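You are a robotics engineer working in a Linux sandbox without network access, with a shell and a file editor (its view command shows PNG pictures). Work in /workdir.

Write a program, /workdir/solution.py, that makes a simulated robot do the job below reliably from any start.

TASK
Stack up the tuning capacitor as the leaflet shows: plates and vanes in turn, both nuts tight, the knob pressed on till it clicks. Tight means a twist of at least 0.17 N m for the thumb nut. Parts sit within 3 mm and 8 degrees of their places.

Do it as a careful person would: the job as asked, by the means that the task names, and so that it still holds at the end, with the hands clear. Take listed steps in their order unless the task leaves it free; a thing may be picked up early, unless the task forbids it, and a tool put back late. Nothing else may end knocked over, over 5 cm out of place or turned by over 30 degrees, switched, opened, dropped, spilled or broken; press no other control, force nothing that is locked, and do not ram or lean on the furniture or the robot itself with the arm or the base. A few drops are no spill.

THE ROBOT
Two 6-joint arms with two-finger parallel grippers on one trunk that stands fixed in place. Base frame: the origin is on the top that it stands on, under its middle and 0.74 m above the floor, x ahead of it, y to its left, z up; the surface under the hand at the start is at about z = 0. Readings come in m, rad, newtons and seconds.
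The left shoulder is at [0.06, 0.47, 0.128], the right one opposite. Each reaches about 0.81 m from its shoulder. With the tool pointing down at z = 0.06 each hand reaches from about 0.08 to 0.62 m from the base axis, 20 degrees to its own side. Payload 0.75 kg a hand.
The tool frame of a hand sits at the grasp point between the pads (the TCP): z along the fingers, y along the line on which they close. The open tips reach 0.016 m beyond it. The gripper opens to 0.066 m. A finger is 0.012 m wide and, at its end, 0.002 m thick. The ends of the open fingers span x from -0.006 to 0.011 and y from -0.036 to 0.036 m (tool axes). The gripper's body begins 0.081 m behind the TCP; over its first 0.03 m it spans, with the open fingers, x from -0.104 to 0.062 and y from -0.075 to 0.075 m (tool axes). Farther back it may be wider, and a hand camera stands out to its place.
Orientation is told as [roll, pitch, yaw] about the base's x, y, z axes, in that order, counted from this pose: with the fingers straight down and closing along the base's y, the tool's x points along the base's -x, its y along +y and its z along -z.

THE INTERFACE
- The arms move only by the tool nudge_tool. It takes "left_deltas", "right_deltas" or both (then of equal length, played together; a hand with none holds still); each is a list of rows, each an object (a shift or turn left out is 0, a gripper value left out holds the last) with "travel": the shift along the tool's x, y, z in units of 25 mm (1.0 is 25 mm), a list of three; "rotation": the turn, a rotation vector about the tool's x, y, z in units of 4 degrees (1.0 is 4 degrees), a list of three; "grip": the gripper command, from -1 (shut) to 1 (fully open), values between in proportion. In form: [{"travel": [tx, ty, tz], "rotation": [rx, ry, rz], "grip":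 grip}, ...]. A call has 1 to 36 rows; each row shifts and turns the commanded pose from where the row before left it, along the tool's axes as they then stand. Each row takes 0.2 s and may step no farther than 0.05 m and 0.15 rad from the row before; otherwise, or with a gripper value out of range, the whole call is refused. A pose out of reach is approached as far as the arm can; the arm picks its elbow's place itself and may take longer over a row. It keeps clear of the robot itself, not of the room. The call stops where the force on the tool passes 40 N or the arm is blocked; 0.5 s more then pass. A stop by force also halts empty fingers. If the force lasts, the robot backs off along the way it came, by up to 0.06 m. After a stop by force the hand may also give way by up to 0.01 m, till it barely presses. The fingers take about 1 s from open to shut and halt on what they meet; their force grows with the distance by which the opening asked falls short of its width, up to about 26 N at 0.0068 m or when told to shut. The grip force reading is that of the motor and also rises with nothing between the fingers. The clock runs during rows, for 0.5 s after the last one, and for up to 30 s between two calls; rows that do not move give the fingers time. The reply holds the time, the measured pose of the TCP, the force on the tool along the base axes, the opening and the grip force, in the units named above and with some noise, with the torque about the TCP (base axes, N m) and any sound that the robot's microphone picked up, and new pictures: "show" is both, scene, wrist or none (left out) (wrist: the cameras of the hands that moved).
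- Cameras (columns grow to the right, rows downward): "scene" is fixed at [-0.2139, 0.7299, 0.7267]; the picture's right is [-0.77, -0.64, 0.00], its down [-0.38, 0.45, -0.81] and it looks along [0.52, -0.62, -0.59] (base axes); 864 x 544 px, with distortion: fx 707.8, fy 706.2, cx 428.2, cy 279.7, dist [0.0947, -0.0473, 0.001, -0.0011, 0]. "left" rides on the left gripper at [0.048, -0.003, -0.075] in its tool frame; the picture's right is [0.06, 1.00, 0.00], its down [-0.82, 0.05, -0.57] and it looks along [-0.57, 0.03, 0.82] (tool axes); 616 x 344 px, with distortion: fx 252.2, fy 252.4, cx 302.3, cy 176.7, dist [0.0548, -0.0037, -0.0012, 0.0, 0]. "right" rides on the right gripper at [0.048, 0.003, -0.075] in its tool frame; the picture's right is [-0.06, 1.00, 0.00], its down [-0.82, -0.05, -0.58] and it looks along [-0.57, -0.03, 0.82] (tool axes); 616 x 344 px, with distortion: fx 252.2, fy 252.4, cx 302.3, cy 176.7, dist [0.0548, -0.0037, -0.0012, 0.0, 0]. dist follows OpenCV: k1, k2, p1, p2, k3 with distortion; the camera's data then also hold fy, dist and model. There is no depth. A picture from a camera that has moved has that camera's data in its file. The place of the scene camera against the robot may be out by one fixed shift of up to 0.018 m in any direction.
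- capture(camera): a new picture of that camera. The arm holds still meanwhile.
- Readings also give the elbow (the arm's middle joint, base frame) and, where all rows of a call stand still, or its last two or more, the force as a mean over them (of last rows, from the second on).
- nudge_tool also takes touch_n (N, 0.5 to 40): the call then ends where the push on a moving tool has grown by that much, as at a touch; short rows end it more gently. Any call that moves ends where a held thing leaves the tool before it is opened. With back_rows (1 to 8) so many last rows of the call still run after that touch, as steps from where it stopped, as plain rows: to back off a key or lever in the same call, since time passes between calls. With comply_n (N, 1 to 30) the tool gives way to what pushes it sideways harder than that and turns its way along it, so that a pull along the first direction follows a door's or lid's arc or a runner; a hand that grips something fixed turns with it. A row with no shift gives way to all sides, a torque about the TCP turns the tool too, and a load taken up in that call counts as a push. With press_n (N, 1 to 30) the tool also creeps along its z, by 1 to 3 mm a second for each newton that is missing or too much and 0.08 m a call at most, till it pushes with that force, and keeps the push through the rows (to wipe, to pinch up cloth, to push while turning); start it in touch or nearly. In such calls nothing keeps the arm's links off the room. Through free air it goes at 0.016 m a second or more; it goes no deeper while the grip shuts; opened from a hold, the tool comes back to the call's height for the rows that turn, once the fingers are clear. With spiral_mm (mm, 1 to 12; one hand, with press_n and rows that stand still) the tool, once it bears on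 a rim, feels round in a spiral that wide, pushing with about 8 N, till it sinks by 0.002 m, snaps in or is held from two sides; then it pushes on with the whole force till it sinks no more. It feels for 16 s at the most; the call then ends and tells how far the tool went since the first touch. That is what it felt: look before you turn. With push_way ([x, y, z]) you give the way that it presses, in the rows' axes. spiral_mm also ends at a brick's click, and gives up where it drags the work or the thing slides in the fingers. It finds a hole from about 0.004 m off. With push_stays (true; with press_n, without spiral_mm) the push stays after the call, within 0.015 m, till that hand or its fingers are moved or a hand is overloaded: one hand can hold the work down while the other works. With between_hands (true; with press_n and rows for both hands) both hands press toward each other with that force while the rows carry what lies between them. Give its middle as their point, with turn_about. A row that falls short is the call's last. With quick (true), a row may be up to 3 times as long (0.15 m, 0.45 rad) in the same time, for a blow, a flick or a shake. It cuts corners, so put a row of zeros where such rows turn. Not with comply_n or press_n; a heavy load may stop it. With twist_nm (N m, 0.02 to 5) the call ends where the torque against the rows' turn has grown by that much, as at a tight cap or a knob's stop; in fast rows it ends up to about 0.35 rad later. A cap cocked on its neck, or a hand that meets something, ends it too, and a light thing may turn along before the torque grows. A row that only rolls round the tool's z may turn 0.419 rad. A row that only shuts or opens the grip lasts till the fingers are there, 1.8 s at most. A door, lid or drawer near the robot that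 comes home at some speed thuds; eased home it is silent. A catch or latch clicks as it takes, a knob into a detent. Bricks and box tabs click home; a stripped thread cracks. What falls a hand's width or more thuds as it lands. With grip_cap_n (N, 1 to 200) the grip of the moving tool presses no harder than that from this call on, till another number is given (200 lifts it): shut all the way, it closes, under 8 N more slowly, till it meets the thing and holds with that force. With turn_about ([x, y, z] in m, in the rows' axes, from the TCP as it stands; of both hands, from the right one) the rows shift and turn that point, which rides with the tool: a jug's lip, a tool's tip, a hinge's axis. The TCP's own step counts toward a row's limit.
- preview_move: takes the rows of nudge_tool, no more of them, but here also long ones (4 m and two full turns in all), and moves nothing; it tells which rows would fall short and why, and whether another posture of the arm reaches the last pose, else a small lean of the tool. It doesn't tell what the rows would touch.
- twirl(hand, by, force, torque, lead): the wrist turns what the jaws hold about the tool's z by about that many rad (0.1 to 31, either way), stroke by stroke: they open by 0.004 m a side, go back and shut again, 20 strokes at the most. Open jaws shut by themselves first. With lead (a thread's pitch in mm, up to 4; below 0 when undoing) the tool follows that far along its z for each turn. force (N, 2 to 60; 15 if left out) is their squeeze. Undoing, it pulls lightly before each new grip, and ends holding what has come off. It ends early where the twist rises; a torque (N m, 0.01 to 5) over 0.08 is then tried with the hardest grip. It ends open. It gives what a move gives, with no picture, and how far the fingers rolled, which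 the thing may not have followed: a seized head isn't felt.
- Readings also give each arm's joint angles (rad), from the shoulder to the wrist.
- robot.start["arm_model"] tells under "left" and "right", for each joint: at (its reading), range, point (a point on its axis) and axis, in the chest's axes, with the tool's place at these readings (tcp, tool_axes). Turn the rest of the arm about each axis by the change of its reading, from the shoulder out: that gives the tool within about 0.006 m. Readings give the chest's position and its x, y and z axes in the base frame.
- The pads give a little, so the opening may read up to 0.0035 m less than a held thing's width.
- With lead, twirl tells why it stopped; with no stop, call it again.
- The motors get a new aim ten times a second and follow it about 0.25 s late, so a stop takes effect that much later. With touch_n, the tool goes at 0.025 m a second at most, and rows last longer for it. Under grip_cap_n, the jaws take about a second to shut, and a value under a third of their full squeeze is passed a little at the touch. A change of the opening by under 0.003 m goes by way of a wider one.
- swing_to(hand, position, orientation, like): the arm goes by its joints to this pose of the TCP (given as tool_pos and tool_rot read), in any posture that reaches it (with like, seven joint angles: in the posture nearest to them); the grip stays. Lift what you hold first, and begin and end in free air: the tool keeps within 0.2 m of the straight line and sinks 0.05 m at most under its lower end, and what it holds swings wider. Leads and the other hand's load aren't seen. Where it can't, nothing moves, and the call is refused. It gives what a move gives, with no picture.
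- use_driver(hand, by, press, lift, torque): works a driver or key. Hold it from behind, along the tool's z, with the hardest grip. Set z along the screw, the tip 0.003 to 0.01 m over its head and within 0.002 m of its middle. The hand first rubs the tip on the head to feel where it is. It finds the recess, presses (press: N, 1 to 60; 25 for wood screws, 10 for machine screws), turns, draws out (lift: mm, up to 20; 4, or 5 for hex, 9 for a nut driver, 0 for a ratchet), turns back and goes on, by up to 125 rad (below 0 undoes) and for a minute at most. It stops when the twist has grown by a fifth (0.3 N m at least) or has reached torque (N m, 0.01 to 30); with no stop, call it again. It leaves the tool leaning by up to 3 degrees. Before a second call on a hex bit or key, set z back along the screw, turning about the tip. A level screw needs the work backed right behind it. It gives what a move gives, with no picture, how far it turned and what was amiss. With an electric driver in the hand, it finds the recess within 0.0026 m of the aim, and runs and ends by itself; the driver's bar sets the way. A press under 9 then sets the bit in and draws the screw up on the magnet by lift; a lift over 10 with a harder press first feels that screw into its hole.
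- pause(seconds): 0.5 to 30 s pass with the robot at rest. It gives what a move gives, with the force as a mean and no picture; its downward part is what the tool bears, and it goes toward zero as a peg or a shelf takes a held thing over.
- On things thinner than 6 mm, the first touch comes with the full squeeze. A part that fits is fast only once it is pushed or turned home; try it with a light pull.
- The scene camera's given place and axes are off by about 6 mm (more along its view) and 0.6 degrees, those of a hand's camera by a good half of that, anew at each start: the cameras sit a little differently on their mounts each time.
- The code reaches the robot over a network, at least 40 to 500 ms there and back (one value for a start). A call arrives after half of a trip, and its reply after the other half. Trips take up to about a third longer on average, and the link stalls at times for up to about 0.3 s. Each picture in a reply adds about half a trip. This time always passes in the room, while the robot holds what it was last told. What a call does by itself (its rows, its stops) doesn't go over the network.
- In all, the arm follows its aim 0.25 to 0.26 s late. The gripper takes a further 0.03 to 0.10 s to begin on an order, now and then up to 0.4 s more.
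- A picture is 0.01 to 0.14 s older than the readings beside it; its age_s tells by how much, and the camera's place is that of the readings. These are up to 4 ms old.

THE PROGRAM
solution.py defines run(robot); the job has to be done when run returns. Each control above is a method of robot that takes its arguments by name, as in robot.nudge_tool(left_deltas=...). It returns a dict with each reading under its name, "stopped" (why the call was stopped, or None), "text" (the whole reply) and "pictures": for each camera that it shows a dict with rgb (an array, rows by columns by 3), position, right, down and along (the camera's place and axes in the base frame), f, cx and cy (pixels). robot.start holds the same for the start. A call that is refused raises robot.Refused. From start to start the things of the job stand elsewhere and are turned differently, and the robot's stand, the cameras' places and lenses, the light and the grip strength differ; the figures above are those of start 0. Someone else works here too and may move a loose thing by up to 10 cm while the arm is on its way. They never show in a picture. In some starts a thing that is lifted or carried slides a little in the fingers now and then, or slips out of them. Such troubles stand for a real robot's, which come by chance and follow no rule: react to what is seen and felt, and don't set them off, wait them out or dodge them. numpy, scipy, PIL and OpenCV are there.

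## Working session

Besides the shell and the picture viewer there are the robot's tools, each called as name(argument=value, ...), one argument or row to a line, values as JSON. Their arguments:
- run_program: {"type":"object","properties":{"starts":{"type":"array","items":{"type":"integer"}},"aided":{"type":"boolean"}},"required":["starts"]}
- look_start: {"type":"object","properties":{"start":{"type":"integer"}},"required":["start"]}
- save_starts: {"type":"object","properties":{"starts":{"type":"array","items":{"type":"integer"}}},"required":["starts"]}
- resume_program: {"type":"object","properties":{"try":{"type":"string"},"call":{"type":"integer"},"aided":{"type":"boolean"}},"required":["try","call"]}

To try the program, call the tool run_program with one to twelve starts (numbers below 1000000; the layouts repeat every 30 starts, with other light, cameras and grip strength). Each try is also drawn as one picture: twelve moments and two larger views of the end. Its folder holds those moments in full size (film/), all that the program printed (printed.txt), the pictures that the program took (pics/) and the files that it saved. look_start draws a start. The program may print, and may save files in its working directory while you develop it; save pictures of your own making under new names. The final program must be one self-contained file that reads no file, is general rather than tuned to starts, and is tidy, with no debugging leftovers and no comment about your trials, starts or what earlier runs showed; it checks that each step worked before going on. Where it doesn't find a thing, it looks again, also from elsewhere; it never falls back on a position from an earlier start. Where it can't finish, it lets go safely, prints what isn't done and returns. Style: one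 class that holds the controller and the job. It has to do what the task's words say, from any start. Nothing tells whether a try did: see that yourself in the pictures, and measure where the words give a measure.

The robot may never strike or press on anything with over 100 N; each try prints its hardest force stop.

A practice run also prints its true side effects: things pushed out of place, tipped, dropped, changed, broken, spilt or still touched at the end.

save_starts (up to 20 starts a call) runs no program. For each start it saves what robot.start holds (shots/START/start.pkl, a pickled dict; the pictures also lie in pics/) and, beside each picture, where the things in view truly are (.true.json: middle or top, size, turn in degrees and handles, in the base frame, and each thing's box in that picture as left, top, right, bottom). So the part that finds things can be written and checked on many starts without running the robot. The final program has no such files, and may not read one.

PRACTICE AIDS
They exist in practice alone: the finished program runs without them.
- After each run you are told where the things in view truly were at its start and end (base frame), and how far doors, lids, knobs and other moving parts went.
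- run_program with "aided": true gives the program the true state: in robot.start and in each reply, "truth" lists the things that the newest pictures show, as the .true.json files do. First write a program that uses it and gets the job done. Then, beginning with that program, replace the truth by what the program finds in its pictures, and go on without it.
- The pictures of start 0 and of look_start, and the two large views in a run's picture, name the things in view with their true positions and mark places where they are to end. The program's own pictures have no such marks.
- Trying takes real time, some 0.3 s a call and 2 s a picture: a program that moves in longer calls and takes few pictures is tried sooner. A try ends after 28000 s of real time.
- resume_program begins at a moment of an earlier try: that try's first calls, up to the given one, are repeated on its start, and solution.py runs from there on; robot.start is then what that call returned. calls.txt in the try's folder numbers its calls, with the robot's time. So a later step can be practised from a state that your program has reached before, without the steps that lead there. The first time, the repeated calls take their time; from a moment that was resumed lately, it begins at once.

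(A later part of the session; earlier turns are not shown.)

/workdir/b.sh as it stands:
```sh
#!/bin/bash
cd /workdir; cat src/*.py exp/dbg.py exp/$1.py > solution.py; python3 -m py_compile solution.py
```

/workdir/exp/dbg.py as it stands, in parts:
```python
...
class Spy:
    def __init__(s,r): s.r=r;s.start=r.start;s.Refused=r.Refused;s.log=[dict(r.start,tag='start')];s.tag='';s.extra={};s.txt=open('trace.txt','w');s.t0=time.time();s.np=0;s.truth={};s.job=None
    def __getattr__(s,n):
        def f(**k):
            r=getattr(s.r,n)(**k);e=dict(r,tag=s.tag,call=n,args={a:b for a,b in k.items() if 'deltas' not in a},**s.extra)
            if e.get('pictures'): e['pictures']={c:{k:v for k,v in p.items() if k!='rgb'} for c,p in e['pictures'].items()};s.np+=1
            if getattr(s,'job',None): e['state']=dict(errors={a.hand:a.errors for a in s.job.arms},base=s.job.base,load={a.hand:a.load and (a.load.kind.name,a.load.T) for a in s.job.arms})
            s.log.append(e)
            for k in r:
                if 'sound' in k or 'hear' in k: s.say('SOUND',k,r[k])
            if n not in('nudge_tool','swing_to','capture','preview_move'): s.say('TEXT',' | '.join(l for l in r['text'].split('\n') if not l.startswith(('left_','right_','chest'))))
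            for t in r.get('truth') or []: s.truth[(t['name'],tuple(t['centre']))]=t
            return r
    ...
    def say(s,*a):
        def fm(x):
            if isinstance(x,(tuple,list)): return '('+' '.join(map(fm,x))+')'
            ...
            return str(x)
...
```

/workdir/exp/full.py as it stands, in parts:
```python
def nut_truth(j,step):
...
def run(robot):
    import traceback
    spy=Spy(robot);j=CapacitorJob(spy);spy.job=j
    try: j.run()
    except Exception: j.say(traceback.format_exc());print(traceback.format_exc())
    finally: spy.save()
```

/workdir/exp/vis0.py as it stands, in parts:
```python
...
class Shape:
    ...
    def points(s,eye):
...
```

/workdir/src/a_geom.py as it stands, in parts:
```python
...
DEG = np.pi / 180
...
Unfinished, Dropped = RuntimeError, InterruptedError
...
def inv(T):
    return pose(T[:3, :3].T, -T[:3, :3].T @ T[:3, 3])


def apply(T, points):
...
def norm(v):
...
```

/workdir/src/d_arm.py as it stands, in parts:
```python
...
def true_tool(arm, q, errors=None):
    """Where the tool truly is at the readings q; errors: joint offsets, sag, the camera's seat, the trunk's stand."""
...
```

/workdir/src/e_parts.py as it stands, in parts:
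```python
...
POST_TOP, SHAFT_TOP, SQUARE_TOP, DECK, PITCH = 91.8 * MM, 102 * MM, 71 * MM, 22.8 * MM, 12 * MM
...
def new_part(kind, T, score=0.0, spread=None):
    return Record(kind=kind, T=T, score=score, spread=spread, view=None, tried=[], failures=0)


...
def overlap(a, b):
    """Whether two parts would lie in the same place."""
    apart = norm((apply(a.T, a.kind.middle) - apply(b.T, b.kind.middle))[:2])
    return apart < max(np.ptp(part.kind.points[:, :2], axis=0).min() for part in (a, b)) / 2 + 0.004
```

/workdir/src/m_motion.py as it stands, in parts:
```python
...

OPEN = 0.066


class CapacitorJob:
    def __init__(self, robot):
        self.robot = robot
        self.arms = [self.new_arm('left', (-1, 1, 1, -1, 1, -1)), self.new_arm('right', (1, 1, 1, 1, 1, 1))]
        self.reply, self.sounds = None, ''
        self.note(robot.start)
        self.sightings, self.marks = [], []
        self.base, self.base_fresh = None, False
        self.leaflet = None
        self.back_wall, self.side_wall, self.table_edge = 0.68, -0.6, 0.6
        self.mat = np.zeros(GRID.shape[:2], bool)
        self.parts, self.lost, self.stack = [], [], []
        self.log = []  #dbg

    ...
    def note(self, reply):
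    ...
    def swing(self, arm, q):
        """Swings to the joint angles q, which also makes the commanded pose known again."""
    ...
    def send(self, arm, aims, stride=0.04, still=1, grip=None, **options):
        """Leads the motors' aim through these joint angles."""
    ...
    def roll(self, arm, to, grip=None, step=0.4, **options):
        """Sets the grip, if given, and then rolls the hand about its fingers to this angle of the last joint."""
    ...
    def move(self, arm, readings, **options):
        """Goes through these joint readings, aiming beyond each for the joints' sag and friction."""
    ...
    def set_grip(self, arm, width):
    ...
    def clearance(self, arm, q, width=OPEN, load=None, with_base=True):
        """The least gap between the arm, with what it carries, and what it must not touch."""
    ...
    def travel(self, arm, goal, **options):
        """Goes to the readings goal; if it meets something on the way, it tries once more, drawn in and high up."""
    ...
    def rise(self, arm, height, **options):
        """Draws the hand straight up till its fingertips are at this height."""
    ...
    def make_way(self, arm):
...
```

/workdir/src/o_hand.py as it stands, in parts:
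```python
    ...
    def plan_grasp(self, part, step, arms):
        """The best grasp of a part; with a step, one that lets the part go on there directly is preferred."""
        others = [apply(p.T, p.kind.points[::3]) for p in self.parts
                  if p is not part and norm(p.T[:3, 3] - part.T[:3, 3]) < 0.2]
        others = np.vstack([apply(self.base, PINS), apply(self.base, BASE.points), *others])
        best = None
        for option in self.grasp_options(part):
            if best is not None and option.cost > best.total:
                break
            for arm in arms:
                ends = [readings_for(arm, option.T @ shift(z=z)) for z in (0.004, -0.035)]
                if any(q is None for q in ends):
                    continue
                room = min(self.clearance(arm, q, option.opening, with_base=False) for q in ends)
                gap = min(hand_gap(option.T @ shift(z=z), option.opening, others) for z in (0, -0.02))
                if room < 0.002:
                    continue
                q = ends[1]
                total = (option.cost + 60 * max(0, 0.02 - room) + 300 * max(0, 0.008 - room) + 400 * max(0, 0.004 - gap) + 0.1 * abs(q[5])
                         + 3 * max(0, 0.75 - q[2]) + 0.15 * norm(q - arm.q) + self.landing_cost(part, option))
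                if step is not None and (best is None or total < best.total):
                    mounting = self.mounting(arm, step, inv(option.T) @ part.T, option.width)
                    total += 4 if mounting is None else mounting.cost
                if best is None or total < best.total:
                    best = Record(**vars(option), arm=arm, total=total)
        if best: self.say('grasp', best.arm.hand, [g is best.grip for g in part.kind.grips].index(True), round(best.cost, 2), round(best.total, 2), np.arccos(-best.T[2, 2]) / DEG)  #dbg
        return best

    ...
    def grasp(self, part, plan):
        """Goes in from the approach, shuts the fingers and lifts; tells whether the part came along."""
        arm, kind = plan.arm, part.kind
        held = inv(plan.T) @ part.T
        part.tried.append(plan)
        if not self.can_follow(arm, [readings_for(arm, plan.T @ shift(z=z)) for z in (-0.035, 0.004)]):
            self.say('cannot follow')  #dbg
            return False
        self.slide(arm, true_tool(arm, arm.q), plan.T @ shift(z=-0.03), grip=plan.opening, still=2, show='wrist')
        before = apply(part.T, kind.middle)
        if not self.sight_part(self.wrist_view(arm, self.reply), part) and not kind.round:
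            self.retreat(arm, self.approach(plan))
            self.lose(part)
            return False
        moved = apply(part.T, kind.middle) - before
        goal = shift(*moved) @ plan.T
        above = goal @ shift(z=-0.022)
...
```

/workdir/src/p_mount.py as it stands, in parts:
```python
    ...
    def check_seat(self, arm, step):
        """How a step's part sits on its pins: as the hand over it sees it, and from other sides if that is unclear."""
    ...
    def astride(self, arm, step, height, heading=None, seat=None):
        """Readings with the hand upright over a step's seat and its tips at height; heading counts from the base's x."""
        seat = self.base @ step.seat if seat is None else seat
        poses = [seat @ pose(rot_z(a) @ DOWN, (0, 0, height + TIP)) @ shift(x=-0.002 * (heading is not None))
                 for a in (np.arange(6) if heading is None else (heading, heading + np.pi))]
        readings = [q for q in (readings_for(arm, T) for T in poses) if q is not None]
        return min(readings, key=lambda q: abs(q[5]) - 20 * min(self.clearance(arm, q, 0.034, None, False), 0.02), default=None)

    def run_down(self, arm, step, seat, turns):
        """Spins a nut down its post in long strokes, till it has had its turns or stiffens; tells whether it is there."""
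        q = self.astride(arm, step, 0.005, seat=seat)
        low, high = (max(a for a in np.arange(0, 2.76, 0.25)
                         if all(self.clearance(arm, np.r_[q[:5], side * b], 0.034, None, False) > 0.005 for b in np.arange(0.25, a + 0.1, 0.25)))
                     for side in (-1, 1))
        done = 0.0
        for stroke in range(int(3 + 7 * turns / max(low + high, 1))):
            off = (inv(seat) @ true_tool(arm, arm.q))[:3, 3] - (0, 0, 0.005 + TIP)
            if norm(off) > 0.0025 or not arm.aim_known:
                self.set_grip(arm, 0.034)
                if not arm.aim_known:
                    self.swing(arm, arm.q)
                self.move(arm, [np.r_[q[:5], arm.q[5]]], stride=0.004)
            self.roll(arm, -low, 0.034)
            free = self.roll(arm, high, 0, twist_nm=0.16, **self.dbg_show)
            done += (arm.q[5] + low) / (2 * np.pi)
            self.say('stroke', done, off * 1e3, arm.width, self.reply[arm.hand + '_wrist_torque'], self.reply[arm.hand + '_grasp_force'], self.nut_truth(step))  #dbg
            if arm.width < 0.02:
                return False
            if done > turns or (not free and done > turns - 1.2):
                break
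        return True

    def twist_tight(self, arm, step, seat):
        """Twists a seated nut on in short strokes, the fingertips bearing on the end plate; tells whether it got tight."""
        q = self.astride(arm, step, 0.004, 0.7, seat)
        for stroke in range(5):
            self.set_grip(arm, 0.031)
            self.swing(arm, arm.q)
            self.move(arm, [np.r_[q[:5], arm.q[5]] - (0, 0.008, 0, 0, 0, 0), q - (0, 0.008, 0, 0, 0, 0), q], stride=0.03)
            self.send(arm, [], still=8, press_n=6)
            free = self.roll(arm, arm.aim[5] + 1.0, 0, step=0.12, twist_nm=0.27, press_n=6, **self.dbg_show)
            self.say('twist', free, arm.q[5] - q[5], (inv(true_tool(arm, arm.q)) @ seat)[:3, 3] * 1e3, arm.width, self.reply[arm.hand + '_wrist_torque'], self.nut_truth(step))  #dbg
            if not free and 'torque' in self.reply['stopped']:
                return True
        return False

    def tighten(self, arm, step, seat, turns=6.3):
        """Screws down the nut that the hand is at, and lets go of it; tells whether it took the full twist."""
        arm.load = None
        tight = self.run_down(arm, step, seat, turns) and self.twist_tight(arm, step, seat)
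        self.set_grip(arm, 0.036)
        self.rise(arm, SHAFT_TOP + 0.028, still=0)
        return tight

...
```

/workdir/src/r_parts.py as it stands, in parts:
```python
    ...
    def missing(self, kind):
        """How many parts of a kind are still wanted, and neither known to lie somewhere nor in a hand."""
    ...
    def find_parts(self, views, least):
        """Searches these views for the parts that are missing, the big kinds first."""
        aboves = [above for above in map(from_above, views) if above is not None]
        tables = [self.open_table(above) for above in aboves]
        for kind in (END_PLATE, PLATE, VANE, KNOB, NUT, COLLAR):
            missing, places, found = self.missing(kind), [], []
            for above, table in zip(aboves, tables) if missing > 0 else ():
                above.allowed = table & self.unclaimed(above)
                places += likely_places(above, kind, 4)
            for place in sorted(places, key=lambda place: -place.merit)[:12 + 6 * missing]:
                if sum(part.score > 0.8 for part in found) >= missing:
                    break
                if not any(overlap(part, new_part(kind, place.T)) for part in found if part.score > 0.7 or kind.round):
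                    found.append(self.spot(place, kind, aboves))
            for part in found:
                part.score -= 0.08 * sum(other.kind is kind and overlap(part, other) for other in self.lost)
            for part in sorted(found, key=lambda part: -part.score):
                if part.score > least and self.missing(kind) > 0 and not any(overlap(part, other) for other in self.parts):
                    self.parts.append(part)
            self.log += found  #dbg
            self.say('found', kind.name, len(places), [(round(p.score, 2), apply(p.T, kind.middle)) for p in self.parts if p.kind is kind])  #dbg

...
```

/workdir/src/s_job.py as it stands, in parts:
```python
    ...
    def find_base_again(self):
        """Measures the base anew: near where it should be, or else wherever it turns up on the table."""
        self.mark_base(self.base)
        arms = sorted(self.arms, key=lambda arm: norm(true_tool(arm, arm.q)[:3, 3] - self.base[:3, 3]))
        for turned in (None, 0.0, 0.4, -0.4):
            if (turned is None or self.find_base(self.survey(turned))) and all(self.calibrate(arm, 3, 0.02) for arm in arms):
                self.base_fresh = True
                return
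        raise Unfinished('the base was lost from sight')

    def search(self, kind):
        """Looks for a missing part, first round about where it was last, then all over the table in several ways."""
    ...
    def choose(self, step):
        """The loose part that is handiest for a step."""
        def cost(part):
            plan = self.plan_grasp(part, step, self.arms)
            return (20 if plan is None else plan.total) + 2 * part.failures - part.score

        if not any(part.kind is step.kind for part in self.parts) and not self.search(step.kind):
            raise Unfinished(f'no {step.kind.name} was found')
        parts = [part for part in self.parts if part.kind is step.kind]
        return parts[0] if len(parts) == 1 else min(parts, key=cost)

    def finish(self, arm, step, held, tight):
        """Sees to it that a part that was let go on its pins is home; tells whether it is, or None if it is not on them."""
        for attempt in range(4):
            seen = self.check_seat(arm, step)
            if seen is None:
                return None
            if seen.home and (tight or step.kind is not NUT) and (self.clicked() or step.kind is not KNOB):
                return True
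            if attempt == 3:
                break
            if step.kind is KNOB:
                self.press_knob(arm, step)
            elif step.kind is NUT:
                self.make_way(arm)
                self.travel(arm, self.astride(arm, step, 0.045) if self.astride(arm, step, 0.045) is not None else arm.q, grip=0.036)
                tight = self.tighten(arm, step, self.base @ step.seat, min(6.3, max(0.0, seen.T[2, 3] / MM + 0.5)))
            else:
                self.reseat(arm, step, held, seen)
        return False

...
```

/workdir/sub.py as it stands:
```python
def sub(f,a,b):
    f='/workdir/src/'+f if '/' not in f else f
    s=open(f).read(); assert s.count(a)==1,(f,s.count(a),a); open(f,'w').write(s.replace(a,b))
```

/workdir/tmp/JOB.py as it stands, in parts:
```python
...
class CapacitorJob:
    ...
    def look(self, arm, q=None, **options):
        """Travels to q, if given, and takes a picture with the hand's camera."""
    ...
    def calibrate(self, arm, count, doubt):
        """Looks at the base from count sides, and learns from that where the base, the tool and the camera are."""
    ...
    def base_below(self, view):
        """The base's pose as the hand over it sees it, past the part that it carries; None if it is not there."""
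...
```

View /workdir/tmp/m1.png

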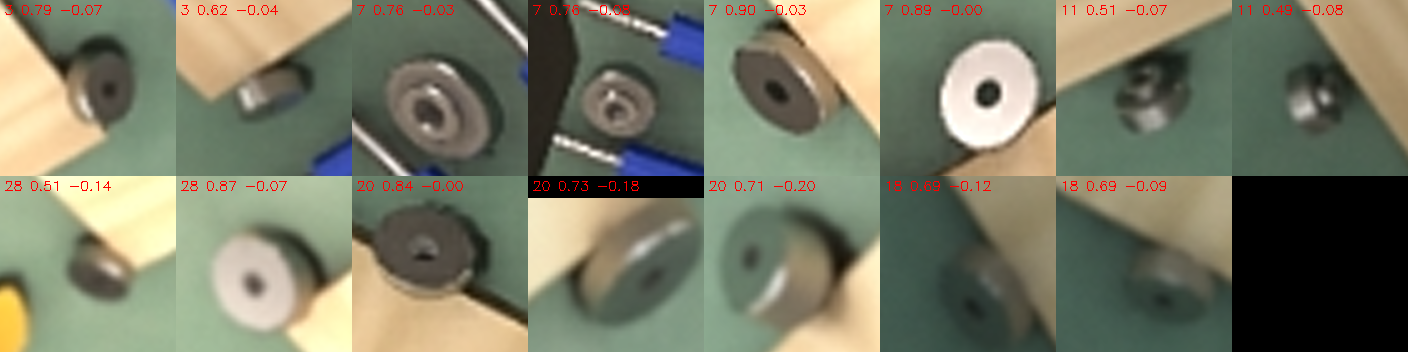

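```bash
cd /workdir; python3 - <<'EOF'
from sub import sub
sub('m_motion.py','''self.parts, self.lost, self.stack = [], [], []''','''self.parts, self.spares, self.lost, self.stack = [], [], [], []''')
sub('r_parts.py','''                if part.score > least and self.missing(kind) > 0 and not any(overlap(part, other) for other in self.parts):
                    self.parts.append(part)
''','''                if part.score > least - 0.05 and not any(overlap(part, other) for other in self.parts + self.spares[known:]):
                    (self.parts if part.score > least and self.missing(kind) > 0 else self.spares).append(part)
''')
sub('r_parts.py','''            missing, places, found = self.missing(kind), [], []
''','''            missing, known, places, found = self.missing(kind), len(self.spares), [], []
''')
sub('r_parts.py','''"""Searches these views for the parts that are missing, the big kinds first."""''','''"""Searches these views for the parts that are missing, the big kinds first; runners-up are kept as spares."""''')
sub('s_job.py','''        if not any(part.kind is step.kind for part in self.parts) and not self.search(step.kind):
            raise Unfinished(f'no {step.kind.name} was found')
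''','''        if not any(part.kind is step.kind for part in self.parts):
            spare = max((part for part in self.spares if part.kind is step.kind), key=lambda part: part.score, default=None)
            if spare is not None and spare.score > 0.5:
                self.spares = [part for part in self.spares if part is not spare]
                self.parts.append(spare)
            elif not self.search(step.kind):
                raise Unfinished(f'no {step.kind.name} was found')
''')
sub('e_parts.py','''    return apart < max(np.ptp(part.kind.points[:, :2], axis=0).min() for part in (a, b)) / 2 + 0.004
''','''    breadth = max(np.ptp(part.kind.points[:, :2], axis=0).min() for part in (a, b))
    return apart < max(breadth / 2 + 0.004, 0.024 * (a.kind is b.kind))
''')
sub('e_parts.py','''view=None, tried=[], failures=0)''','''view=None, tried=[], failures=0, refusals=0)''')
sub('o_hand.py','''for q in ends)
                gap = min''','''for q in ends) - 0.003 * part.refusals
                gap = min''')
sub('o_hand.py','''            self.say('cannot follow')  #dbg
''','''            self.say('cannot follow')  #dbg
            part.refusals += 1
''')
sub('p_mount.py','''                self.set_grip(arm, 0.034)
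''','''                self.set_grip(arm, ASTRIDE)
''')
sub('p_mount.py','''self.roll(arm, -low, 0.034)''','''self.roll(arm, -low, ASTRIDE)''')
sub('p_mount.py','''self.clearance(arm, q, 0.034, None, False), 0.02)''','''self.clearance(arm, q, ASTRIDE, None, False), 0.02)''')
sub('p_mount.py','''side * b], 0.034, None''','''side * b], ASTRIDE, None''')
sub('m_motion.py','''OPEN = 0.066
''','''OPEN, ASTRIDE = 0.066, 0.042
''')
sub('p_mount.py','''        q = self.astride(arm, step, 0.004, 0.7, seat)
        for stroke in range(5):
            self.set_grip(arm, 0.031)
            self.swing(arm, arm.q)
            self.move(arm, [np.r_[q[:5], arm.q[5]] - (0, 0.008, 0, 0, 0, 0), q - (0, 0.008, 0, 0, 0, 0), q], stride=0.03)
            self.send(arm, [], still=8, press_n=6)
''','''        q = self.astride(arm, step, 0.004, 0.7, seat)
        for stroke in range(5):
            self.regrip(arm, q)
            self.set_grip(arm, 0.03)
            self.send(arm, [], still=8, press_n=6)
''')
sub('p_mount.py','''            if not free and 'torque' in self.reply['stopped']:
                return True
''','''            if arm.width < 0.02:
                return False
            if not free and 'torque' in self.reply['stopped']:
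                return True
''')
sub('p_mount.py','''    def twist_tight(self''','''    def regrip(self, arm, q):
        """Lets go of a nut, centres the open hand on it and only then rolls to the readings q."""
        self.set_grip(arm, ASTRIDE)
        self.swing(arm, arm.q)
        self.move(arm, [np.r_[q[:5], arm.q[5]] - (0, 0.008, 0, 0, 0, 0), q - (0, 0.008, 0, 0, 0, 0), q], stride=0.03)

    def twist_tight(self''')
sub('p_mount.py','''        tight = self.run_down(arm, step, seat, turns) and self.twist_tight(arm, step, seat)
        self.set_grip(arm, 0.036)
''','''        tight = self.run_down(arm, step, seat, turns) and self.twist_tight(arm, step, seat)
        self.set_grip(arm, ASTRIDE)
''')
sub('s_job.py','''            seen = self.check_seat(arm, step)
            if seen is None:
''','''            seen = self.check_seat(arm, step)
            if seen is None and not self.base_fresh:
                self.find_base_again()
                seen = self.check_seat(arm, step)
            if seen is None:
''')
sub('s_job.py','''else arm.q, grip=0.036)''','''else arm.q, grip=ASTRIDE)''')
sub('s_job.py','''all(self.calibrate(arm, 3, 0.02) for arm in arms)''','''all(self.calibrate(arm, 2, 0.02) for arm in arms)''')
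sub('exp/dbg.py','''            r=getattr(s.r,n)(**k);''','''            if s.log[-1].get('t',0)>getattr(s,'cap',1e9): raise KeyboardInterrupt('cap')
            r=getattr(s.r,n)(**k);''')
sub('exp/dbg.py','''s.truth={};s.job=None''','''s.truth={};s.job=None;s.cap=1e9''')
EOF
cat > exp/probe.py <<'EOF'
def probe(j,arm,step,seat,label,n,size):
    j.regrip(arm,j.astride(arm,step,.004,.7,seat));j.set_grip(arm,0);q0=arm.q[5];out=[]
    for k in range(n+1):
        j.roll(arm,arm.aim[5]+size*(k>0),show='wrist');t=j.nut_truth(step)
        out.append(f"{(arm.q[5]-q0)/DEG:.0f}:{j.reply[arm.hand+'_wrist_torque'][2]:.2f}:{t and t[0][1]}")
    j.say('PROBE',label,j.reply[arm.hand+'_grasp_force'],' '.join(out),(inv(true_tool(arm,arm.q))@seat)[:3,3]*1e3)
def tighten(j,arm,step,seat,turns=6.3):
    arm.load=None
    tight=j.run_down(arm,step,seat,turns)
    if tight:
        if len(j.stack)==10: probe(j,arm,step,seat,'A',9,.09)
        tight=j.twist_tight(arm,step,seat);probe(j,arm,step,seat,'B',5,.1)
    j.set_grip(arm,ASTRIDE);j.rise(arm,SHAFT_TOP+.028,still=0)
    if len(j.stack)==11 and turns==6.3:
        first=j.stack[-1];a=min(j.arms,key=lambda a:norm(a.shoulder-apply(j.base,first.seat[:3,3])));j.make_way(a)
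        j.look(a,j.astride(a,first,.045),grip=ASTRIDE);b=j.base_below(j.look(a));seat=(j.base if b is None else b)@first.seat
        probe(j,a,first,seat,'C',5,.1)
        j.regrip(a,j.astride(a,first,.004,.7,seat));j.note(j.robot.twirl(hand=a.hand,by=1.0,torque=.2,lead=1,force=30));j.swing(a,a.q)
        probe(j,a,first,seat,'D',7,-.1)
        j.set_grip(a,ASTRIDE);j.rise(a,SHAFT_TOP+.028,still=0)
        if a is not arm: j.make_way(arm);j.travel(arm,j.astride(arm,step,.05))
    return True
CapacitorJob.tighten=tighten
EOF
python3 - <<'EOF'
s=open('/workdir/exp/full.py').read()
s=s.replace("spy.job=j\n","spy.job=j;spy.cap=1900\n").replace("except Exception:","except BaseException:")
open('/workdir/exp/full.py','w').write(s)
EOF
cat exp/probe.py exp/full.py > exp/fp.py; ./b.sh fp; cat src/q_base.py | sed -n 16,170p
```

```text
    def find_base(self, views):
        """Searches these views for the base and marks its place; tells whether it was found."""
        places = []
        for view in views:
            above = from_above(view, 0.02)
            if above is not None:
                above.allowed = self.open_table(above)
                places += likely_places(above, BASE, 3)
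        best = Record(score=0.55, T=None)
        for place in sorted(places, key=lambda place: -place.merit)[:24]:
            view = place.view
            guesses = [inv(view.T) @ place.T @ flat(0, 0, yaw + about, z)
                       for yaw in (-0.05, 0, 0.05) for about in (0, np.pi) for z in (-0.025, -0.008, 0.008, 0.025)]
            fit = best_fit(view, stacked_shape(self.stack), guesses, 14, [0.015] * 3 + [0.08] * 3, keep=6)
            if fit is not None and fit.count > 120 and fit.score > best.score:
                best = Record(score=fit.score, T=view.T @ fit.T)
            if best.score > 0.8:
                break
        self.say('found base', best.score, best.T is not None and twist_of(best.T))  #dbg
        if best.T is not None:
            self.mark_base(best.T)
        return best.T is not None

    def mark_base(self, T):
        self.base = flat(*T[:2, 3], yaw_of(T))
        self.marks.append(self.base)

    def clear_map(self):
        """Counts the places as mat that only the base or loose parts cover, for those will not stay there."""
        covered = np.zeros(self.mat.shape, np.uint8)
        bodies = [apply(part.T, part.kind.points) for part in self.parts if lowest_point(part) < 0.005]
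        for body in (apply(self.base, BASE.points), *bodies):
            cells = np.rint((body - GRID[0, 0])[:, 1::-1] / CELL).astype(np.int32)
            cv2.fillConvexPoly(covered, cv2.convexHull(cells), 1)
        self.mat |= cv2.dilate(covered, np.ones((7, 7))) > 0

    def handovers(self, T):
        """How many parts would have to change hands with the base at T; a pin that no arm reaches counts for far more."""
        def ease(x, y):
            point = apply(T, (x * MM, y * MM, 0))
            return np.array([np.clip((0.565 - norm(point[:2] - arm.shoulder[:2])) / 0.025, 0, 1) for arm in self.arms])

        posts, shaft = [ease(side * POST_X, POST_Y) for side in (-1, 1)], ease(0, SHAFT_Y)
        across = np.maximum(ease(-36, POST_Y), ease(36, POST_Y))
        count = 12 * sum(1 - pin.max() for pin in (*posts, shaft))
        count += 60 * max(0.0, 0.16 - np.linalg.norm(apply(T, PINS)[:, :2], axis=1).min())
        for part in self.parts:
            distances = np.array([norm(part.T[:2, 3] - arm.shoulder[:2]) for arm in self.arms])
            eases = np.mean(posts, 0) if part.kind is NUT else across if len(part.kind.holes) > 1 else shaft
            count += 1 - eases[distances <= max(0.56, distances.min())].max()
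        return count

    def plan_shift(self):
        """The best way to draw the base over the mat, with the parts that lie in that way; None if it can stay."""
        back = inv(self.base)
        outlines = [apply(back @ part.T, part.kind.points) for part in self.parts]
        things = apply(back, GRID[~self.mat])
        things = things[np.linalg.norm(things, axis=1) < 0.4]
        best = Record(cost=self.handovers(self.base) - 1.2, way=None)
        for x, y in itertools.product(np.arange(0.16, 0.37, 0.01), np.arange(-0.14, 0.145, 0.01)):
            way = np.array([x, y, 0]) - self.base[:3, 3] * (1, 1, 0)
            cost = self.handovers(shift(*way) @ self.base) + 5 * norm(way)
            if cost < best.cost:
                local = back[:3, :3] @ way
                blocking = [part for part, points in zip(self.parts, outlines)
                            if (swept(points, local, 0.008) & (points[:, :2] @ local[:2] > 0)).any()]
                cost += 1.2 * len(blocking) + 0.04 * swept(things, local, 0).sum() + 0.01 * swept(things, local, 0.008).sum()
                if cost < best.cost:
                    best = Record(cost=cost, way=way, blocking=blocking)
        self.say('shift', self.handovers(self.base), best.cost, best.way, best.way is not None and [p.kind.name for p in best.blocking])  #dbg
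        return None if best.way is None else best

    def plan_pull(self, way):
        """A grip low on the square shaft that can draw the base along way, if possible with the flats of the fingers."""
        posts, options = apply(self.base, PINS[:32]), []
        for arm, quarter, askew, pitch in itertools.product(self.arms, range(4), (0, -0.3, 0.3), np.arange(-4, 5) * 0.14):
            T = (self.base @ flat(0, SHAFT_Y * MM, quarter * np.pi / 2 + askew, 0.04) @ pose(DOWN @ rot_y(pitch))
                 @ shift(-0.003, 0, 0.008 - TIP))
            path = [readings_for(arm, shift(*step) @ T) for step in (0.08 * UP, 0 * way, way / 2, way, way + 0.08 * UP)]
            if any(q is None for q in path) or np.abs(np.diff(path, axis=0)).max() > 1:
                continue
            room = min(self.clearance(arm, q, 0.026, with_base=False) for q in path)
            gap = min(hand_gap(shift(z=z) @ T, 0.026, posts) for z in (0, 0.03))
            if room > 0.01 and gap > 0.002:
                cost = (2 * abs(pitch) + 1.5 * abs(askew) + 3 * abs(unit(way) @ T[:3, 0]) ** 2 + 3 * max(0, 0.75 - path[0][2])
                        + 0.1 * abs(path[0][5]) + 20 * max(0, 0.03 - room))
                options.append(Record(arm=arm, T=T, cost=cost))
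        return min(options, key=lambda option: option.cost, default=None)

    def pull_base(self, way):
        """Takes the base by its shaft and draws it along way, easing its weight and pulling harder while it lags."""
        plan = self.plan_pull(way)
        if plan is None:
            return False
        arm, above = plan.arm, shift(z=0.08) @ plan.T
        self.say('pull', arm.hand, plan.cost, np.arccos(-plan.T[2, 2]) / DEG, unit(way) @ plan.T[:3, :3])  #dbg
        self.make_way(arm)
        self.travel(arm, readings_for(arm, above), grip=0.026)
        if self.slide(arm, above, plan.T) and self.set_grip(arm, 0) and arm.width > 0.004:
            start = true_tool(arm, arm.q)
            held, force, done = inv(start) @ self.base, 8 * unit(way) + 6 * UP, 0.0
            for _ in range(12 + int(norm(way) / 0.01)):
                goal = shift(*min(done + 0.018, norm(way)) * unit(way)) @ plan.T
                q = readings_for(arm, goal)
                if q is None or arm.width < 0.004 or done > norm(way) - 0.005:
                    break
                self.send(arm, [q + DROOP * (force_torques(q, force) - weight_torques(q))], stride=0.015, still=0)
                moved = (true_tool(arm, arm.q) - start)[:3, 3]
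                self.say('  ', force, moved * 1e3, (q - arm.q) * 1e3, self.reply[arm.hand + '_force'], arm.width)  #dbg
                force[:2] += 170 * (goal - plan.T)[:2, 3] - 170 * moved[:2]
                force[:2] *= min(1.0, 18 / norm(force[:2]))
                done = moved @ unit(way)
            self.swing(arm, arm.q)
            self.base = true_tool(arm, arm.q) @ held
        self.set_grip(arm, 0.026)
        self.retreat(arm, shift(z=0.08) @ true_tool(arm, arm.q))
        return True

    def bring_base_in_reach(self):
        """Draws the base to where both arms reach its pins, after taking loose parts out of the way."""
        pulls = 0
        for _ in range(14):
            plan = self.plan_shift()
            if plan is None or pulls == 3:
                return
            blocking = [part for part in plan.blocking if part.failures < 3]
            if blocking:
                self.set_aside(blocking[0], plan.way)
            elif self.pull_base(plan.way):
                pulls += 1
                self.find_base_again()
            else:
                return

    def set_aside(self, part, way):
        """Takes a part out of the base's way."""
        try:
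            arm = self.pick(part)
            if arm is not None:
                self.put_down(arm, [self.base[:3, 3] + share * way for share in (0.5, 1)] + [np.array([0.25, 0, 0])])
        except Dropped:
            pass
        if self.missing(part.kind) > 0:
            self.search(part.kind)
```

run_program(
  starts=[22,18,7,11,3,28,15,19],
  aided=true,
)

```text
start 22: the program ran to its end; ended at 1209 s after 458 calls; force stops 0; side effects: none; picture: runs/025_start22/film.png
truly, at the start (base frame, m): capacitor base middle [0.29, -0.031, 0.051], turned -93.0 degrees; notched plate middle [0.399, 0.255, 0.019], turned -11.0 degrees; notched plate middle [0.226, 0.109, 0.019], turned -11.0 degrees; notched plate middle [0.161, -0.014, 0.006], turned -104.0 degrees; notched plate middle [0.369, 0.349, 0.017], turned 161.0 degrees; ceramic end plate middle [0.133, 0.327, 0.009], turned 86.0 degrees; brass vane middle [0.223, -0.273, 0.015], turned -135.0 degrees; brass vane middle [0.391, -0.442, 0.01], turned -97.0 degrees; brass vane middle [0.122, -0.346, 0.006], turned 11.0 degrees; brass vane middle [0.367, -0.29, 0.015], turned 66.0 degrees; red collar middle [0.364, -0.145, 0.005], turned 129.0 degrees; thumb nut middle [0.153, -0.157, 0.007], turned 153.0 degrees; thumb nut middle [0.433, -0.117, 0.007], turned -110.0 degrees; fluted black knob middle [0.293, -0.183, 0.017], turned -82.0 degrees; vane board middle [0.32, -0.31, 0.005], turned -90.0 degrees; plate board middle [0.3, 0.227, 0.008], turned -86.0 degrees
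truly, at the end (base frame, m): capacitor base middle [0.289, -0.031, 0.051], turned -93.0 degrees; notched plate middle [0.302, -0.032, 0.041], turned -93.0 degrees; notched plate middle [0.302, -0.032, 0.053], turned -93.0 degrees; notched plate middle [0.302, -0.032, 0.029], turned -93.0 degrees; notched plate middle [0.302, -0.032, 0.064], turned -93.0 degrees; ceramic end plate middle [0.29, -0.031, 0.074], turned -93.0 degrees; brass vane middle [0.276, -0.044, 0.029], turned -92.0 degrees; brass vane middle [0.276, -0.045, 0.053], turned -93.0 degrees; brass vane middle [0.276, -0.045, 0.064], turned -93.0 degrees; brass vane middle [0.276, -0.045, 0.041], turned -92.0 degrees; red collar middle [0.276, -0.03, 0.083], turned -171.0 degrees; thumb nut middle [0.305, 0.016, 0.085], turned 25.0 degrees; thumb nut middle [0.301, -0.08, 0.085], turned 88.0 degrees; fluted black knob middle [0.277, -0.03, 0.1], turned -85.0 degrees; yellow test lead middle [0.32, 0.42, 0.003]; blue test lead middle [0.319, -0.51, 0.003]
The capacitor is stacked, both nuts are tight and the knob has clicked.

start 18: the program ran to its end; ended at 1901 s after 606 calls; force stops 0; side effects: tc nut is still touched; picture: runs/025_start18/film.png
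truly, at the start (base frame, m): capacitor base middle [0.417, -0.019, 0.051], turned -32.0 degrees; notched plate middle [0.2, 0.352, 0.015], turned 141.0 degrees; notched plate middle [0.203, 0.08, 0.01], turned -74.0 degrees; notched plate middle [0.167, -0.115, 0.006], turned 145.0 degrees; notched plate middle [0.453, 0.348, 0.018], turned 89.0 degrees; ceramic end plate middle [0.377, 0.15, 0.02], turned -177.0 degrees; brass vane middle [0.3, -0.187, 0.014], turned 169.0 degrees; brass vane middle [0.171, -0.32, 0.006], turned -179.0 degrees; brass vane middle [0.177, -0.222, 0.006], turned 117.0 degrees; brass vane middle [0.377, -0.279, 0.015], turned 7.0 degrees; red collar middle [0.482, -0.183, 0.01], turned 96.0 degrees; thumb nut middle [0.448, -0.437, 0.011], turned 58.0 degrees; thumb nut middle [0.274, 0.04, 0.007], turned -13.0 degrees; fluted black knob middle [0.387, -0.397, 0.019], turned 126.0 degrees; plate board middle [0.342, 0.222, 0.008], turned -88.0 degrees; vane board middle [0.37, -0.31, 0.005], turned -90.0 degrees
truly, at the end (base frame, m): capacitor base middle [0.357, -0.004, 0.051], turned -9.0 degrees; notched plate middle [0.359, 0.009, 0.041], turned -9.0 degrees; notched plate middle [0.359, 0.009, 0.065], turned -9.0 degrees; notched plate middle [0.359, 0.009, 0.053], turned -9.0 degrees; notched plate middle [0.359, 0.009, 0.029], turned -9.0 degrees; ceramic end plate middle [0.356, -0.003, 0.075], turned -9.0 degrees; brass vane middle [0.368, -0.018, 0.065], turned -9.0 degrees; brass vane middle [0.369, -0.018, 0.041], turned -9.0 degrees; brass vane middle [0.369, -0.018, 0.053], turned -9.0 degrees; brass vane middle [0.369, -0.018, 0.029], turned -9.0 degrees; red collar middle [0.354, -0.016, 0.084], turned 84.0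 degrees; thumb nut middle [0.185, -0.019, 0.007], turned -165.0 degrees; thumb nut middle [0.311, 0.017, 0.085], turned -176.0 degrees; fluted black knob middle [0.387, -0.397, 0.019], turned 126.0 degrees; yellow plug middle [0.246, 0.393, 0.007], turned -90.0 degrees; yellow plug middle [0.246, 0.447, 0.007], turned -90.0 degrees
Traceback (most recent call last):
  File "solution.py", line 2223, in run
    try: j.run()
         ~~~~~^^
  File "solution.py", line 2128, in run
    if not self.put_on(step):
           ~~~~~~~~~~~^^^^^^
  File "solution.py", line 2086, in put_on
    seat = arm and self.thread(arm, step)
                   ~~~~~~~~~~~^^^^^^^^^^^
  File "solution.py", line 1619, in thread
    self.put_down(arm, taker=self.nearest_arm(step, arm))
    ~~~~~~~~~~~~~^^^^^^^^^^^^^^^^^^^^^^^^^^^^^^^^^^^^^^^^
  File "solution.py", line 1567, in put_down
    self.set_grip(arm, load.width + 0.014)
    ~~~~~~~~~~~~~^^^^^^^^^^^^^^^^^^^^^^^^^
  File "solution.py", line 1069, in set_grip
    return self.send(arm, [], still=2, grip=width)
           ~~~~~~~~~^^^^^^^^^^^^^^^^^^^^^^^^^^^^^^
  File "solution.py", line 1023, in send
    return self.play(arm, rows_between([forward(arm.shoulder, q) for q in path]), path[-1], grip, **options)
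           ~~~~~~~~~^^^^^^^^^^^^^^^^^^^^^^^^^^^^^^^^^^^^^^^^^^^^^^^^^^^^^^^^^^^^^^^^^^^^^^^^^^^^^^^^^^^^^^^^
  File "solution.py", line 1008, in play
    self.note(self.robot.nudge_tool(**{arm.hand + '_deltas': rows[first:first + 36]}, **chosen))
              ~~~~~~~~~~~~~~~~~~~~~^^^^^^^^^^^^^^^^^^^^^^^^^^^^^^^^^^^^^^^^^^^^^^^^^^^^^^^^^^^^
  File "solution.py", line 2144, in f
    if s.log[-1].get('t',0)>getattr(s,'cap',1e9): raise KeyboardInterrupt('cap')
                                                  ^^^^^^^^^^^^^^^^^^^^^^^^^^^^^^
KeyboardInterrupt: cap

start 7: the program ran to its end; ended at 1762 s after 609 calls; force stops 0; side effects: none; picture: runs/025_start7/film.png
truly, at the start (base frame, m): capacitor base middle [0.344, -0.108, 0.051], turned 3.0 degrees; notched plate middle [0.223, 0.314, 0.015], turned -50.0 degrees; notched plate middle [0.194, 0.192, 0.014], turned -180.0 degrees; notched plate middle [0.173, 0.005, 0.006], turned -56.0 degrees; notched plate middle [0.527, 0.235, 0.013], turned -111.0 degrees; ceramic end plate middle [0.364, 0.091, 0.02], turned -18.0 degrees; brass vane middle [0.156, -0.284, 0.006], turned 113.0 degrees; brass vane middle [0.471, -0.043, 0.006], turned 0.0 degrees; brass vane middle [0.574, -0.377, 0.006], turned -104.0 degrees; brass vane middle [0.346, -0.349, 0.015], turned -61.0 degrees; red collar middle [0.18, -0.101, 0.005], turned -14.0 degrees; thumb nut middle [0.371, -0.608, 0.007], turned 40.0 degrees; thumb nut middle [0.441, -0.229, 0.008], turned 129.0 degrees; fluted black knob middle [0.376, -0.233, 0.017], turned -9.0 degrees; red test lead middle [0.369, 0.48, 0.003]; yellow test lead middle [0.369, 0.371, 0.005]
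truly, at the end (base frame, m): capacitor base middle [0.298, -0.04, 0.051], turned 8.0 degrees; notched plate middle [0.296, -0.027, 0.041], turned 8.0 degrees; notched plate middle [0.295, -0.027, 0.064], turned 8.0 degrees; notched plate middle [0.296, -0.027, 0.053], turned 8.0 degrees; notched plate middle [0.296, -0.027, 0.029], turned 8.0 degrees; ceramic end plate middle [0.298, -0.04, 0.074], turned 8.0 degrees; brass vane middle [0.314, -0.05, 0.041], turned 8.0 degrees; brass vane middle [0.314, -0.05, 0.053], turned 8.0 degrees; brass vane middle [0.314, -0.05, 0.064], turned 8.0 degrees; brass vane middle [0.313, -0.05, 0.029], turned 8.0 degrees; thumb nut middle [0.343, -0.02, 0.085], turned 117.0 degrees; thumb nut middle [0.248, -0.033, 0.085], turned -17.0 degrees; fluted black knob middle [0.299, -0.052, 0.1], turned -5.0 degrees; vane board middle [0.37, -0.36, 0.005], turned -90.0 degrees; yellow plug middle [0.246, 0.398, 0.007], turned -90.0 degrees; red plug middle [0.256, 0.453, 0.007], turned -90.0 degrees
The capacitor is stacked, both nuts are tight and the knob has clicked.

start 11: the program ran to its end; ended at 1202 s after 419 calls; force stops 0; side effects: none; picture: runs/025_start11/film.png
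truly, at the start (base frame, m): capacitor base middle [0.349, -0.072, 0.051], turned -97.0 degrees; notched plate middle [0.414, 0.229, 0.015], turned 87.0 degrees; notched plate middle [0.408, 0.095, 0.009], turned 178.0 degrees; notched plate middle [0.307, 0.134, 0.017], turned 86.0 degrees; notched plate middle [0.44, 0.382, 0.007], turned -175.0 degrees; ceramic end plate middle [0.33, 0.411, 0.01], turned 89.0 degrees; brass vane middle [0.48, -0.104, 0.006], turned 90.0 degrees; brass vane middle [0.476, -0.297, 0.015], turned -14.0 degrees; brass vane middle [0.518, -0.413, 0.012], turned 11.0 degrees; brass vane middle [0.175, -0.078, 0.006], turned 70.0 degrees; red collar middle [0.179, -0.257, 0.005], turned -48.0 degrees; thumb nut middle [0.284, -0.302, 0.016], turned -87.0 degrees; thumb nut middle [0.219, -0.353, 0.012], turned 88.0 degrees; fluted black knob middle [0.278, -0.428, 0.019], turned 30.0 degrees; plate board middle [0.355, 0.234, 0.008], turned -90.0 degrees; vane board middle [0.374, -0.311, 0.005], turned -92.0 degrees
truly, at the end (base frame, m): capacitor base middle [0.286, -0.038, 0.051], turned -96.0 degrees; notched plate middle [0.299, -0.04, 0.065], turned -96.0 degrees; notched plate middle [0.299, -0.04, 0.053], turned -96.0 degrees; notched plate middle [0.299, -0.04, 0.029], turned -96.0 degrees; notched plate middle [0.299, -0.04, 0.041], turned -96.0 degrees; ceramic end plate middle [0.286, -0.038, 0.075], turned -96.0 degrees; brass vane middle [0.272, -0.051, 0.053], turned -96.0 degrees; brass vane middle [0.272, -0.05, 0.029], turned -96.0 degrees; brass vane middle [0.272, -0.051, 0.065], turned -96.0 degrees; brass vane middle [0.272, -0.05, 0.041], turned -96.0 degrees; red collar middle [0.273, -0.036, 0.084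], turned -53.0 degrees; thumb nut middle [0.305, 0.008, 0.085], turned 120.0 degrees; thumb nut middle [0.219, -0.353, 0.012], turned 88.0 degrees; fluted black knob middle [0.278, -0.428, 0.019], turned 30.0 degrees; yellow test lead middle [0.369, 0.421, 0.003]; yellow plug middle [0.246, 0.393, 0.007], turned -90.0 degrees
Not done: no thumb nut was found; still to go on: thumb nut, knob

start 3: the program ran to its end; ended at 1462 s after 525 calls; force stops 1, the hardest at 40 N; side effects: none; picture: runs/025_start3/film.png
truly, at the start (base frame, m): capacitor base middle [0.288, 0.038, 0.051], turned -7.0 degrees; notched plate middle [0.181, 0.169, 0.009], turned -165.0 degrees; notched plate middle [0.137, 0.285, 0.006], turned 102.0 degrees; notched plate middle [0.388, 0.222, 0.021], turned -31.0 degrees; notched plate middle [0.459, 0.388, 0.017], turned -170.0 degrees; ceramic end plate middle [0.431, 0.007, 0.004], turned -86.0 degrees; brass vane middle [0.412, -0.149, 0.015], turned -90.0 degrees; brass vane middle [0.412, -0.293, 0.015], turned 93.0 degrees; brass vane middle [0.293, -0.094, 0.015], turned 87.0 degrees; brass vane middle [0.295, -0.305, 0.015], turned -31.0 degrees; red collar middle [0.147, 0.006, 0.005], turned 27.0 degrees; thumb nut middle [0.201, -0.338, 0.011], turned 53.0 degrees; thumb nut middle [0.114, -0.15, 0.007], turned 15.0 degrees; fluted black knob middle [0.232, -0.192, 0.019], turned 84.0 degrees; vane board middle [0.32, -0.21, 0.005], turned -90.0 degrees; leaflet middle [0.591, 0.029, 0.133], turned -89.0 degrees
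truly, at the end (base frame, m): capacitor base middle [0.239, 0.01, 0.051], turned -5.0 degrees; notched plate middle [0.24, 0.024, 0.053], turned -5.0 degrees; notched plate middle [0.241, 0.024, 0.065], turned -5.0 degrees; notched plate middle [0.24, 0.024, 0.029], turned -5.0 degrees; notched plate middle [0.24, 0.024, 0.041], turned -5.0 degrees; ceramic end plate middle [0.239, 0.012, 0.074], turned -5.0 degrees; brass vane middle [0.252, -0.003, 0.041], turned -5.0 degrees; brass vane middle [0.252, -0.003, 0.053], turned -5.0 degrees; brass vane middle [0.252, -0.003, 0.065], turned -5.0 degrees; brass vane middle [0.252, -0.003, 0.029], turned -4.0 degrees; red collar middle [0.239, -0.001, 0.083], turned -38.0 degrees; thumb nut middle [0.288, 0.02, 0.085], turned -13.0 degrees; thumb nut middle [0.193, 0.028, 0.085], turned 19.0 degrees; fluted black knob middle [0.238, -0.002, 0.1], turned 79.0 degrees; blue test lead middle [0.319, -0.41, 0.003]; blue plug middle [0.196, -0.437, 0.007], turned -90.0 degrees
The capacitor is stacked, both nuts are tight and the knob has clicked.

start 28: the program ran to its end; ended at 986 s after 222 calls; force stops 0; side effects: none; picture: runs/025_start28/film.png
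truly, at the start (base frame, m): capacitor base middle [0.335, -0.047, 0.051], turned -10.0 degrees; notched plate middle [0.242, 0.375, 0.016], turned 103.0 degrees; notched plate middle [0.226, 0.19, 0.018], turned -155.0 degrees; notched plate middle [0.121, 0.127, 0.006], turned -95.0 degrees; notched plate middle [0.467, 0.31, 0.01], turned 94.0 degrees; ceramic end plate middle [0.394, 0.144, 0.019], turned 115.0 degrees; brass vane middle [0.192, -0.105, 0.006], turned 171.0 degrees; brass vane middle [0.445, -0.432, 0.015], turned -75.0 degrees; brass vane middle [0.255, -0.351, 0.015], turned -136.0 degrees; brass vane middle [0.529, -0.337, 0.006], turned 56.0 degrees; red collar middle [0.367, -0.181, 0.009], turned 0.0 degrees; thumb nut middle [0.187, -0.181, 0.008], turned -144.0 degrees; thumb nut middle [0.332, -0.346, 0.016], turned -155.0 degrees; fluted black knob middle [0.126, -0.258, 0.01], turned -146.0 degrees; vane board middle [0.32, -0.31, 0.005], turned -90.0 degrees; plate board middle [0.317, 0.232, 0.008], turned -89.0 degrees
truly, at the end (base frame, m): capacitor base middle [0.322, -0.038, 0.051], turned -15.0 degrees; notched plate middle [0.326, -0.025, 0.053], turned -15.0 degrees; notched plate middle [0.326, -0.025, 0.041], turned -15.0 degrees; notched plate middle [0.325, -0.025, 0.029], turned -15.0 degrees; notched plate middle [0.467, 0.31, 0.01], turned 94.0 degrees; ceramic end plate middle [0.394, 0.144, 0.019], turned 115.0 degrees; brass vane middle [0.192, -0.105, 0.006], turned 171.0 degrees; brass vane middle [0.333, -0.053, 0.041], turned -15.0 degrees; brass vane middle [0.332, -0.054, 0.053], turned -15.0 degrees; brass vane middle [0.333, -0.053, 0.029], turned -15.0 degrees; red collar middle [0.367, -0.181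, 0.009], turned 0.0 degrees; thumb nut middle [0.187, -0.181, 0.008], turned -144.0 degrees; thumb nut middle [0.333, -0.345, 0.016], turned -155.0 degrees; fluted black knob middle [0.126, -0.258, 0.01], turned -146.0 degrees; yellow test lead middle [0.312, 0.432, 0.003]; blue test lead middle [0.32, -0.51, 0.003]
Not done: the plate could not be put on; still to go on: plate, vane, end plate, collar, thumb nut, thumb nut, knob

start 15: the program ran to its end; ended at 1651 s after 519 calls; force stops 0; side effects: none; picture: runs/025_start15/film.png
truly, at the start (base frame, m): capacitor base middle [0.35, 0.005, 0.051], turned -90.0 degrees; notched plate middle [0.218, 0.076, 0.013], turned 60.0 degrees; notched plate middle [0.333, 0.216, 0.021], turned -80.0 degrees; notched plate middle [0.201, -0.114, 0.013], turned -88.0 degrees; notched plate middle [0.175, 0.324, 0.015], turned -21.0 degrees; ceramic end plate middle [0.478, 0.44, 0.006], turned 1.0 degrees; brass vane middle [0.478, 0.038, 0.006], turned 163.0 degrees; brass vane middle [0.472, -0.055, 0.006], turned 92.0 degrees; brass vane middle [0.333, -0.228, 0.015], turned -76.0 degrees; brass vane middle [0.645, -0.294, 0.006], turned 34.0 degrees; red collar middle [0.138, -0.222, 0.005], turned -173.0 degrees; thumb nut middle [0.41, -0.33, 0.016], turned -137.0 degrees; thumb nut middle [0.518, -0.245, 0.007], turned -143.0 degrees; fluted black knob middle [0.364, -0.15, 0.019], turned 120.0 degrees; plate board middle [0.341, 0.254, 0.008], turned -82.0 degrees; vane board middle [0.34, -0.228, 0.005], turned -91.0 degrees
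truly, at the end (base frame, m): capacitor base middle [0.295, -0.017, 0.051], turned -77.0 degrees; notched plate middle [0.309, -0.015, 0.041], turned -77.0 degrees; notched plate middle [0.308, -0.015, 0.064], turned -77.0 degrees; notched plate middle [0.309, -0.015, 0.029], turned -77.0 degrees; notched plate middle [0.308, -0.015, 0.053], turned -77.0 degrees; ceramic end plate middle [0.295, -0.017, 0.074], turned -77.0 degrees; brass vane middle [0.286, -0.034, 0.064], turned -77.0 degrees; brass vane middle [0.286, -0.034, 0.041], turned -79.0 degrees; brass vane middle [0.286, -0.034, 0.029], turned -79.0 degrees; brass vane middle [0.287, -0.034, 0.053], turned -77.0 degrees; red collar middle [0.283, -0.02, 0.083], turned -132.0 degrees; thumb nut middle [0.298, 0.033, 0.085], turned 107.0 degrees; thumb nut middle [0.319, -0.061, 0.085], turned -54.0 degrees; fluted black knob middle [0.284, -0.02, 0.1], turned 134.0 degrees; blue plug middle [0.246, -0.432, 0.007], turned -90.0 degrees; yellow plug middle [0.245, 0.443, 0.007], turned -90.0 degrees
The capacitor is stacked, both nuts are tight and the knob has clicked.

start 19: the program ran to its end; ended at 1461 s after 518 calls; force stops 0; side effects: none; picture: runs/025_start19/film.png
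truly, at the start (base frame, m): capacitor base middle [0.305, -0.047, 0.051], turned -92.0 degrees; notched plate middle [0.214, 0.388, 0.018], turned 83.0 degrees; notched plate middle [0.141, 0.054, 0.006], turned -103.0 degrees; notched plate middle [0.379, 0.11, 0.013], turned -89.0 degrees; notched plate middle [0.323, 0.395, 0.008], turned 34.0 degrees; ceramic end plate middle [0.464, 0.285, 0.016], turned -137.0 degrees; brass vane middle [0.112, -0.198, 0.006], turned 158.0 degrees; brass vane middle [0.362, -0.393, 0.015], turned 19.0 degrees; brass vane middle [0.261, -0.243, 0.015], turned 10.0 degrees; brass vane middle [0.234, -0.412, 0.015], turned -170.0 degrees; red collar middle [0.336, -0.16, 0.005], turned -37.0 degrees; thumb nut middle [0.442, 0.011, 0.007], turned -70.0 degrees; thumb nut middle [0.123, -0.088, 0.007], turned -177.0 degrees; fluted black knob middle [0.617, -0.325, 0.01], turned 50.0 degrees; vane board middle [0.32, -0.31, 0.005], turned -90.0 degrees; blue test lead middle [0.319, -0.51, 0.003]
truly, at the end (base frame, m): capacitor base middle [0.297, -0.039, 0.051], turned -95.0 degrees; notched plate middle [0.31, -0.041, 0.053], turned -95.0 degrees; notched plate middle [0.31, -0.041, 0.029], turned -95.0 degrees; notched plate middle [0.31, -0.041, 0.065], turned -95.0 degrees; notched plate middle [0.31, -0.041, 0.041], turned -95.0 degrees; ceramic end plate middle [0.297, -0.039, 0.074], turned -95.0 degrees; brass vane middle [0.284, -0.052, 0.041], turned -95.0 degrees; brass vane middle [0.284, -0.052, 0.053], turned -95.0 degrees; brass vane middle [0.284, -0.052, 0.029], turned -95.0 degrees; brass vane middle [0.283, -0.053, 0.064], turned -95.0 degrees; red collar middle [0.285, -0.039, 0.083], turned -13.0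 degrees; thumb nut middle [0.307, -0.088, 0.085], turned -159.0 degrees; thumb nut middle [0.315, 0.007, 0.085], turned 44.0 degrees; fluted black knob middle [0.285, -0.038, 0.1], turned 80.0 degrees; yellow test lead middle [0.32, 0.421, 0.003]; blue test lead middle [0.319, -0.51, 0.003]
The capacitor is stacked, both nuts are tight and the knob has clicked.
```

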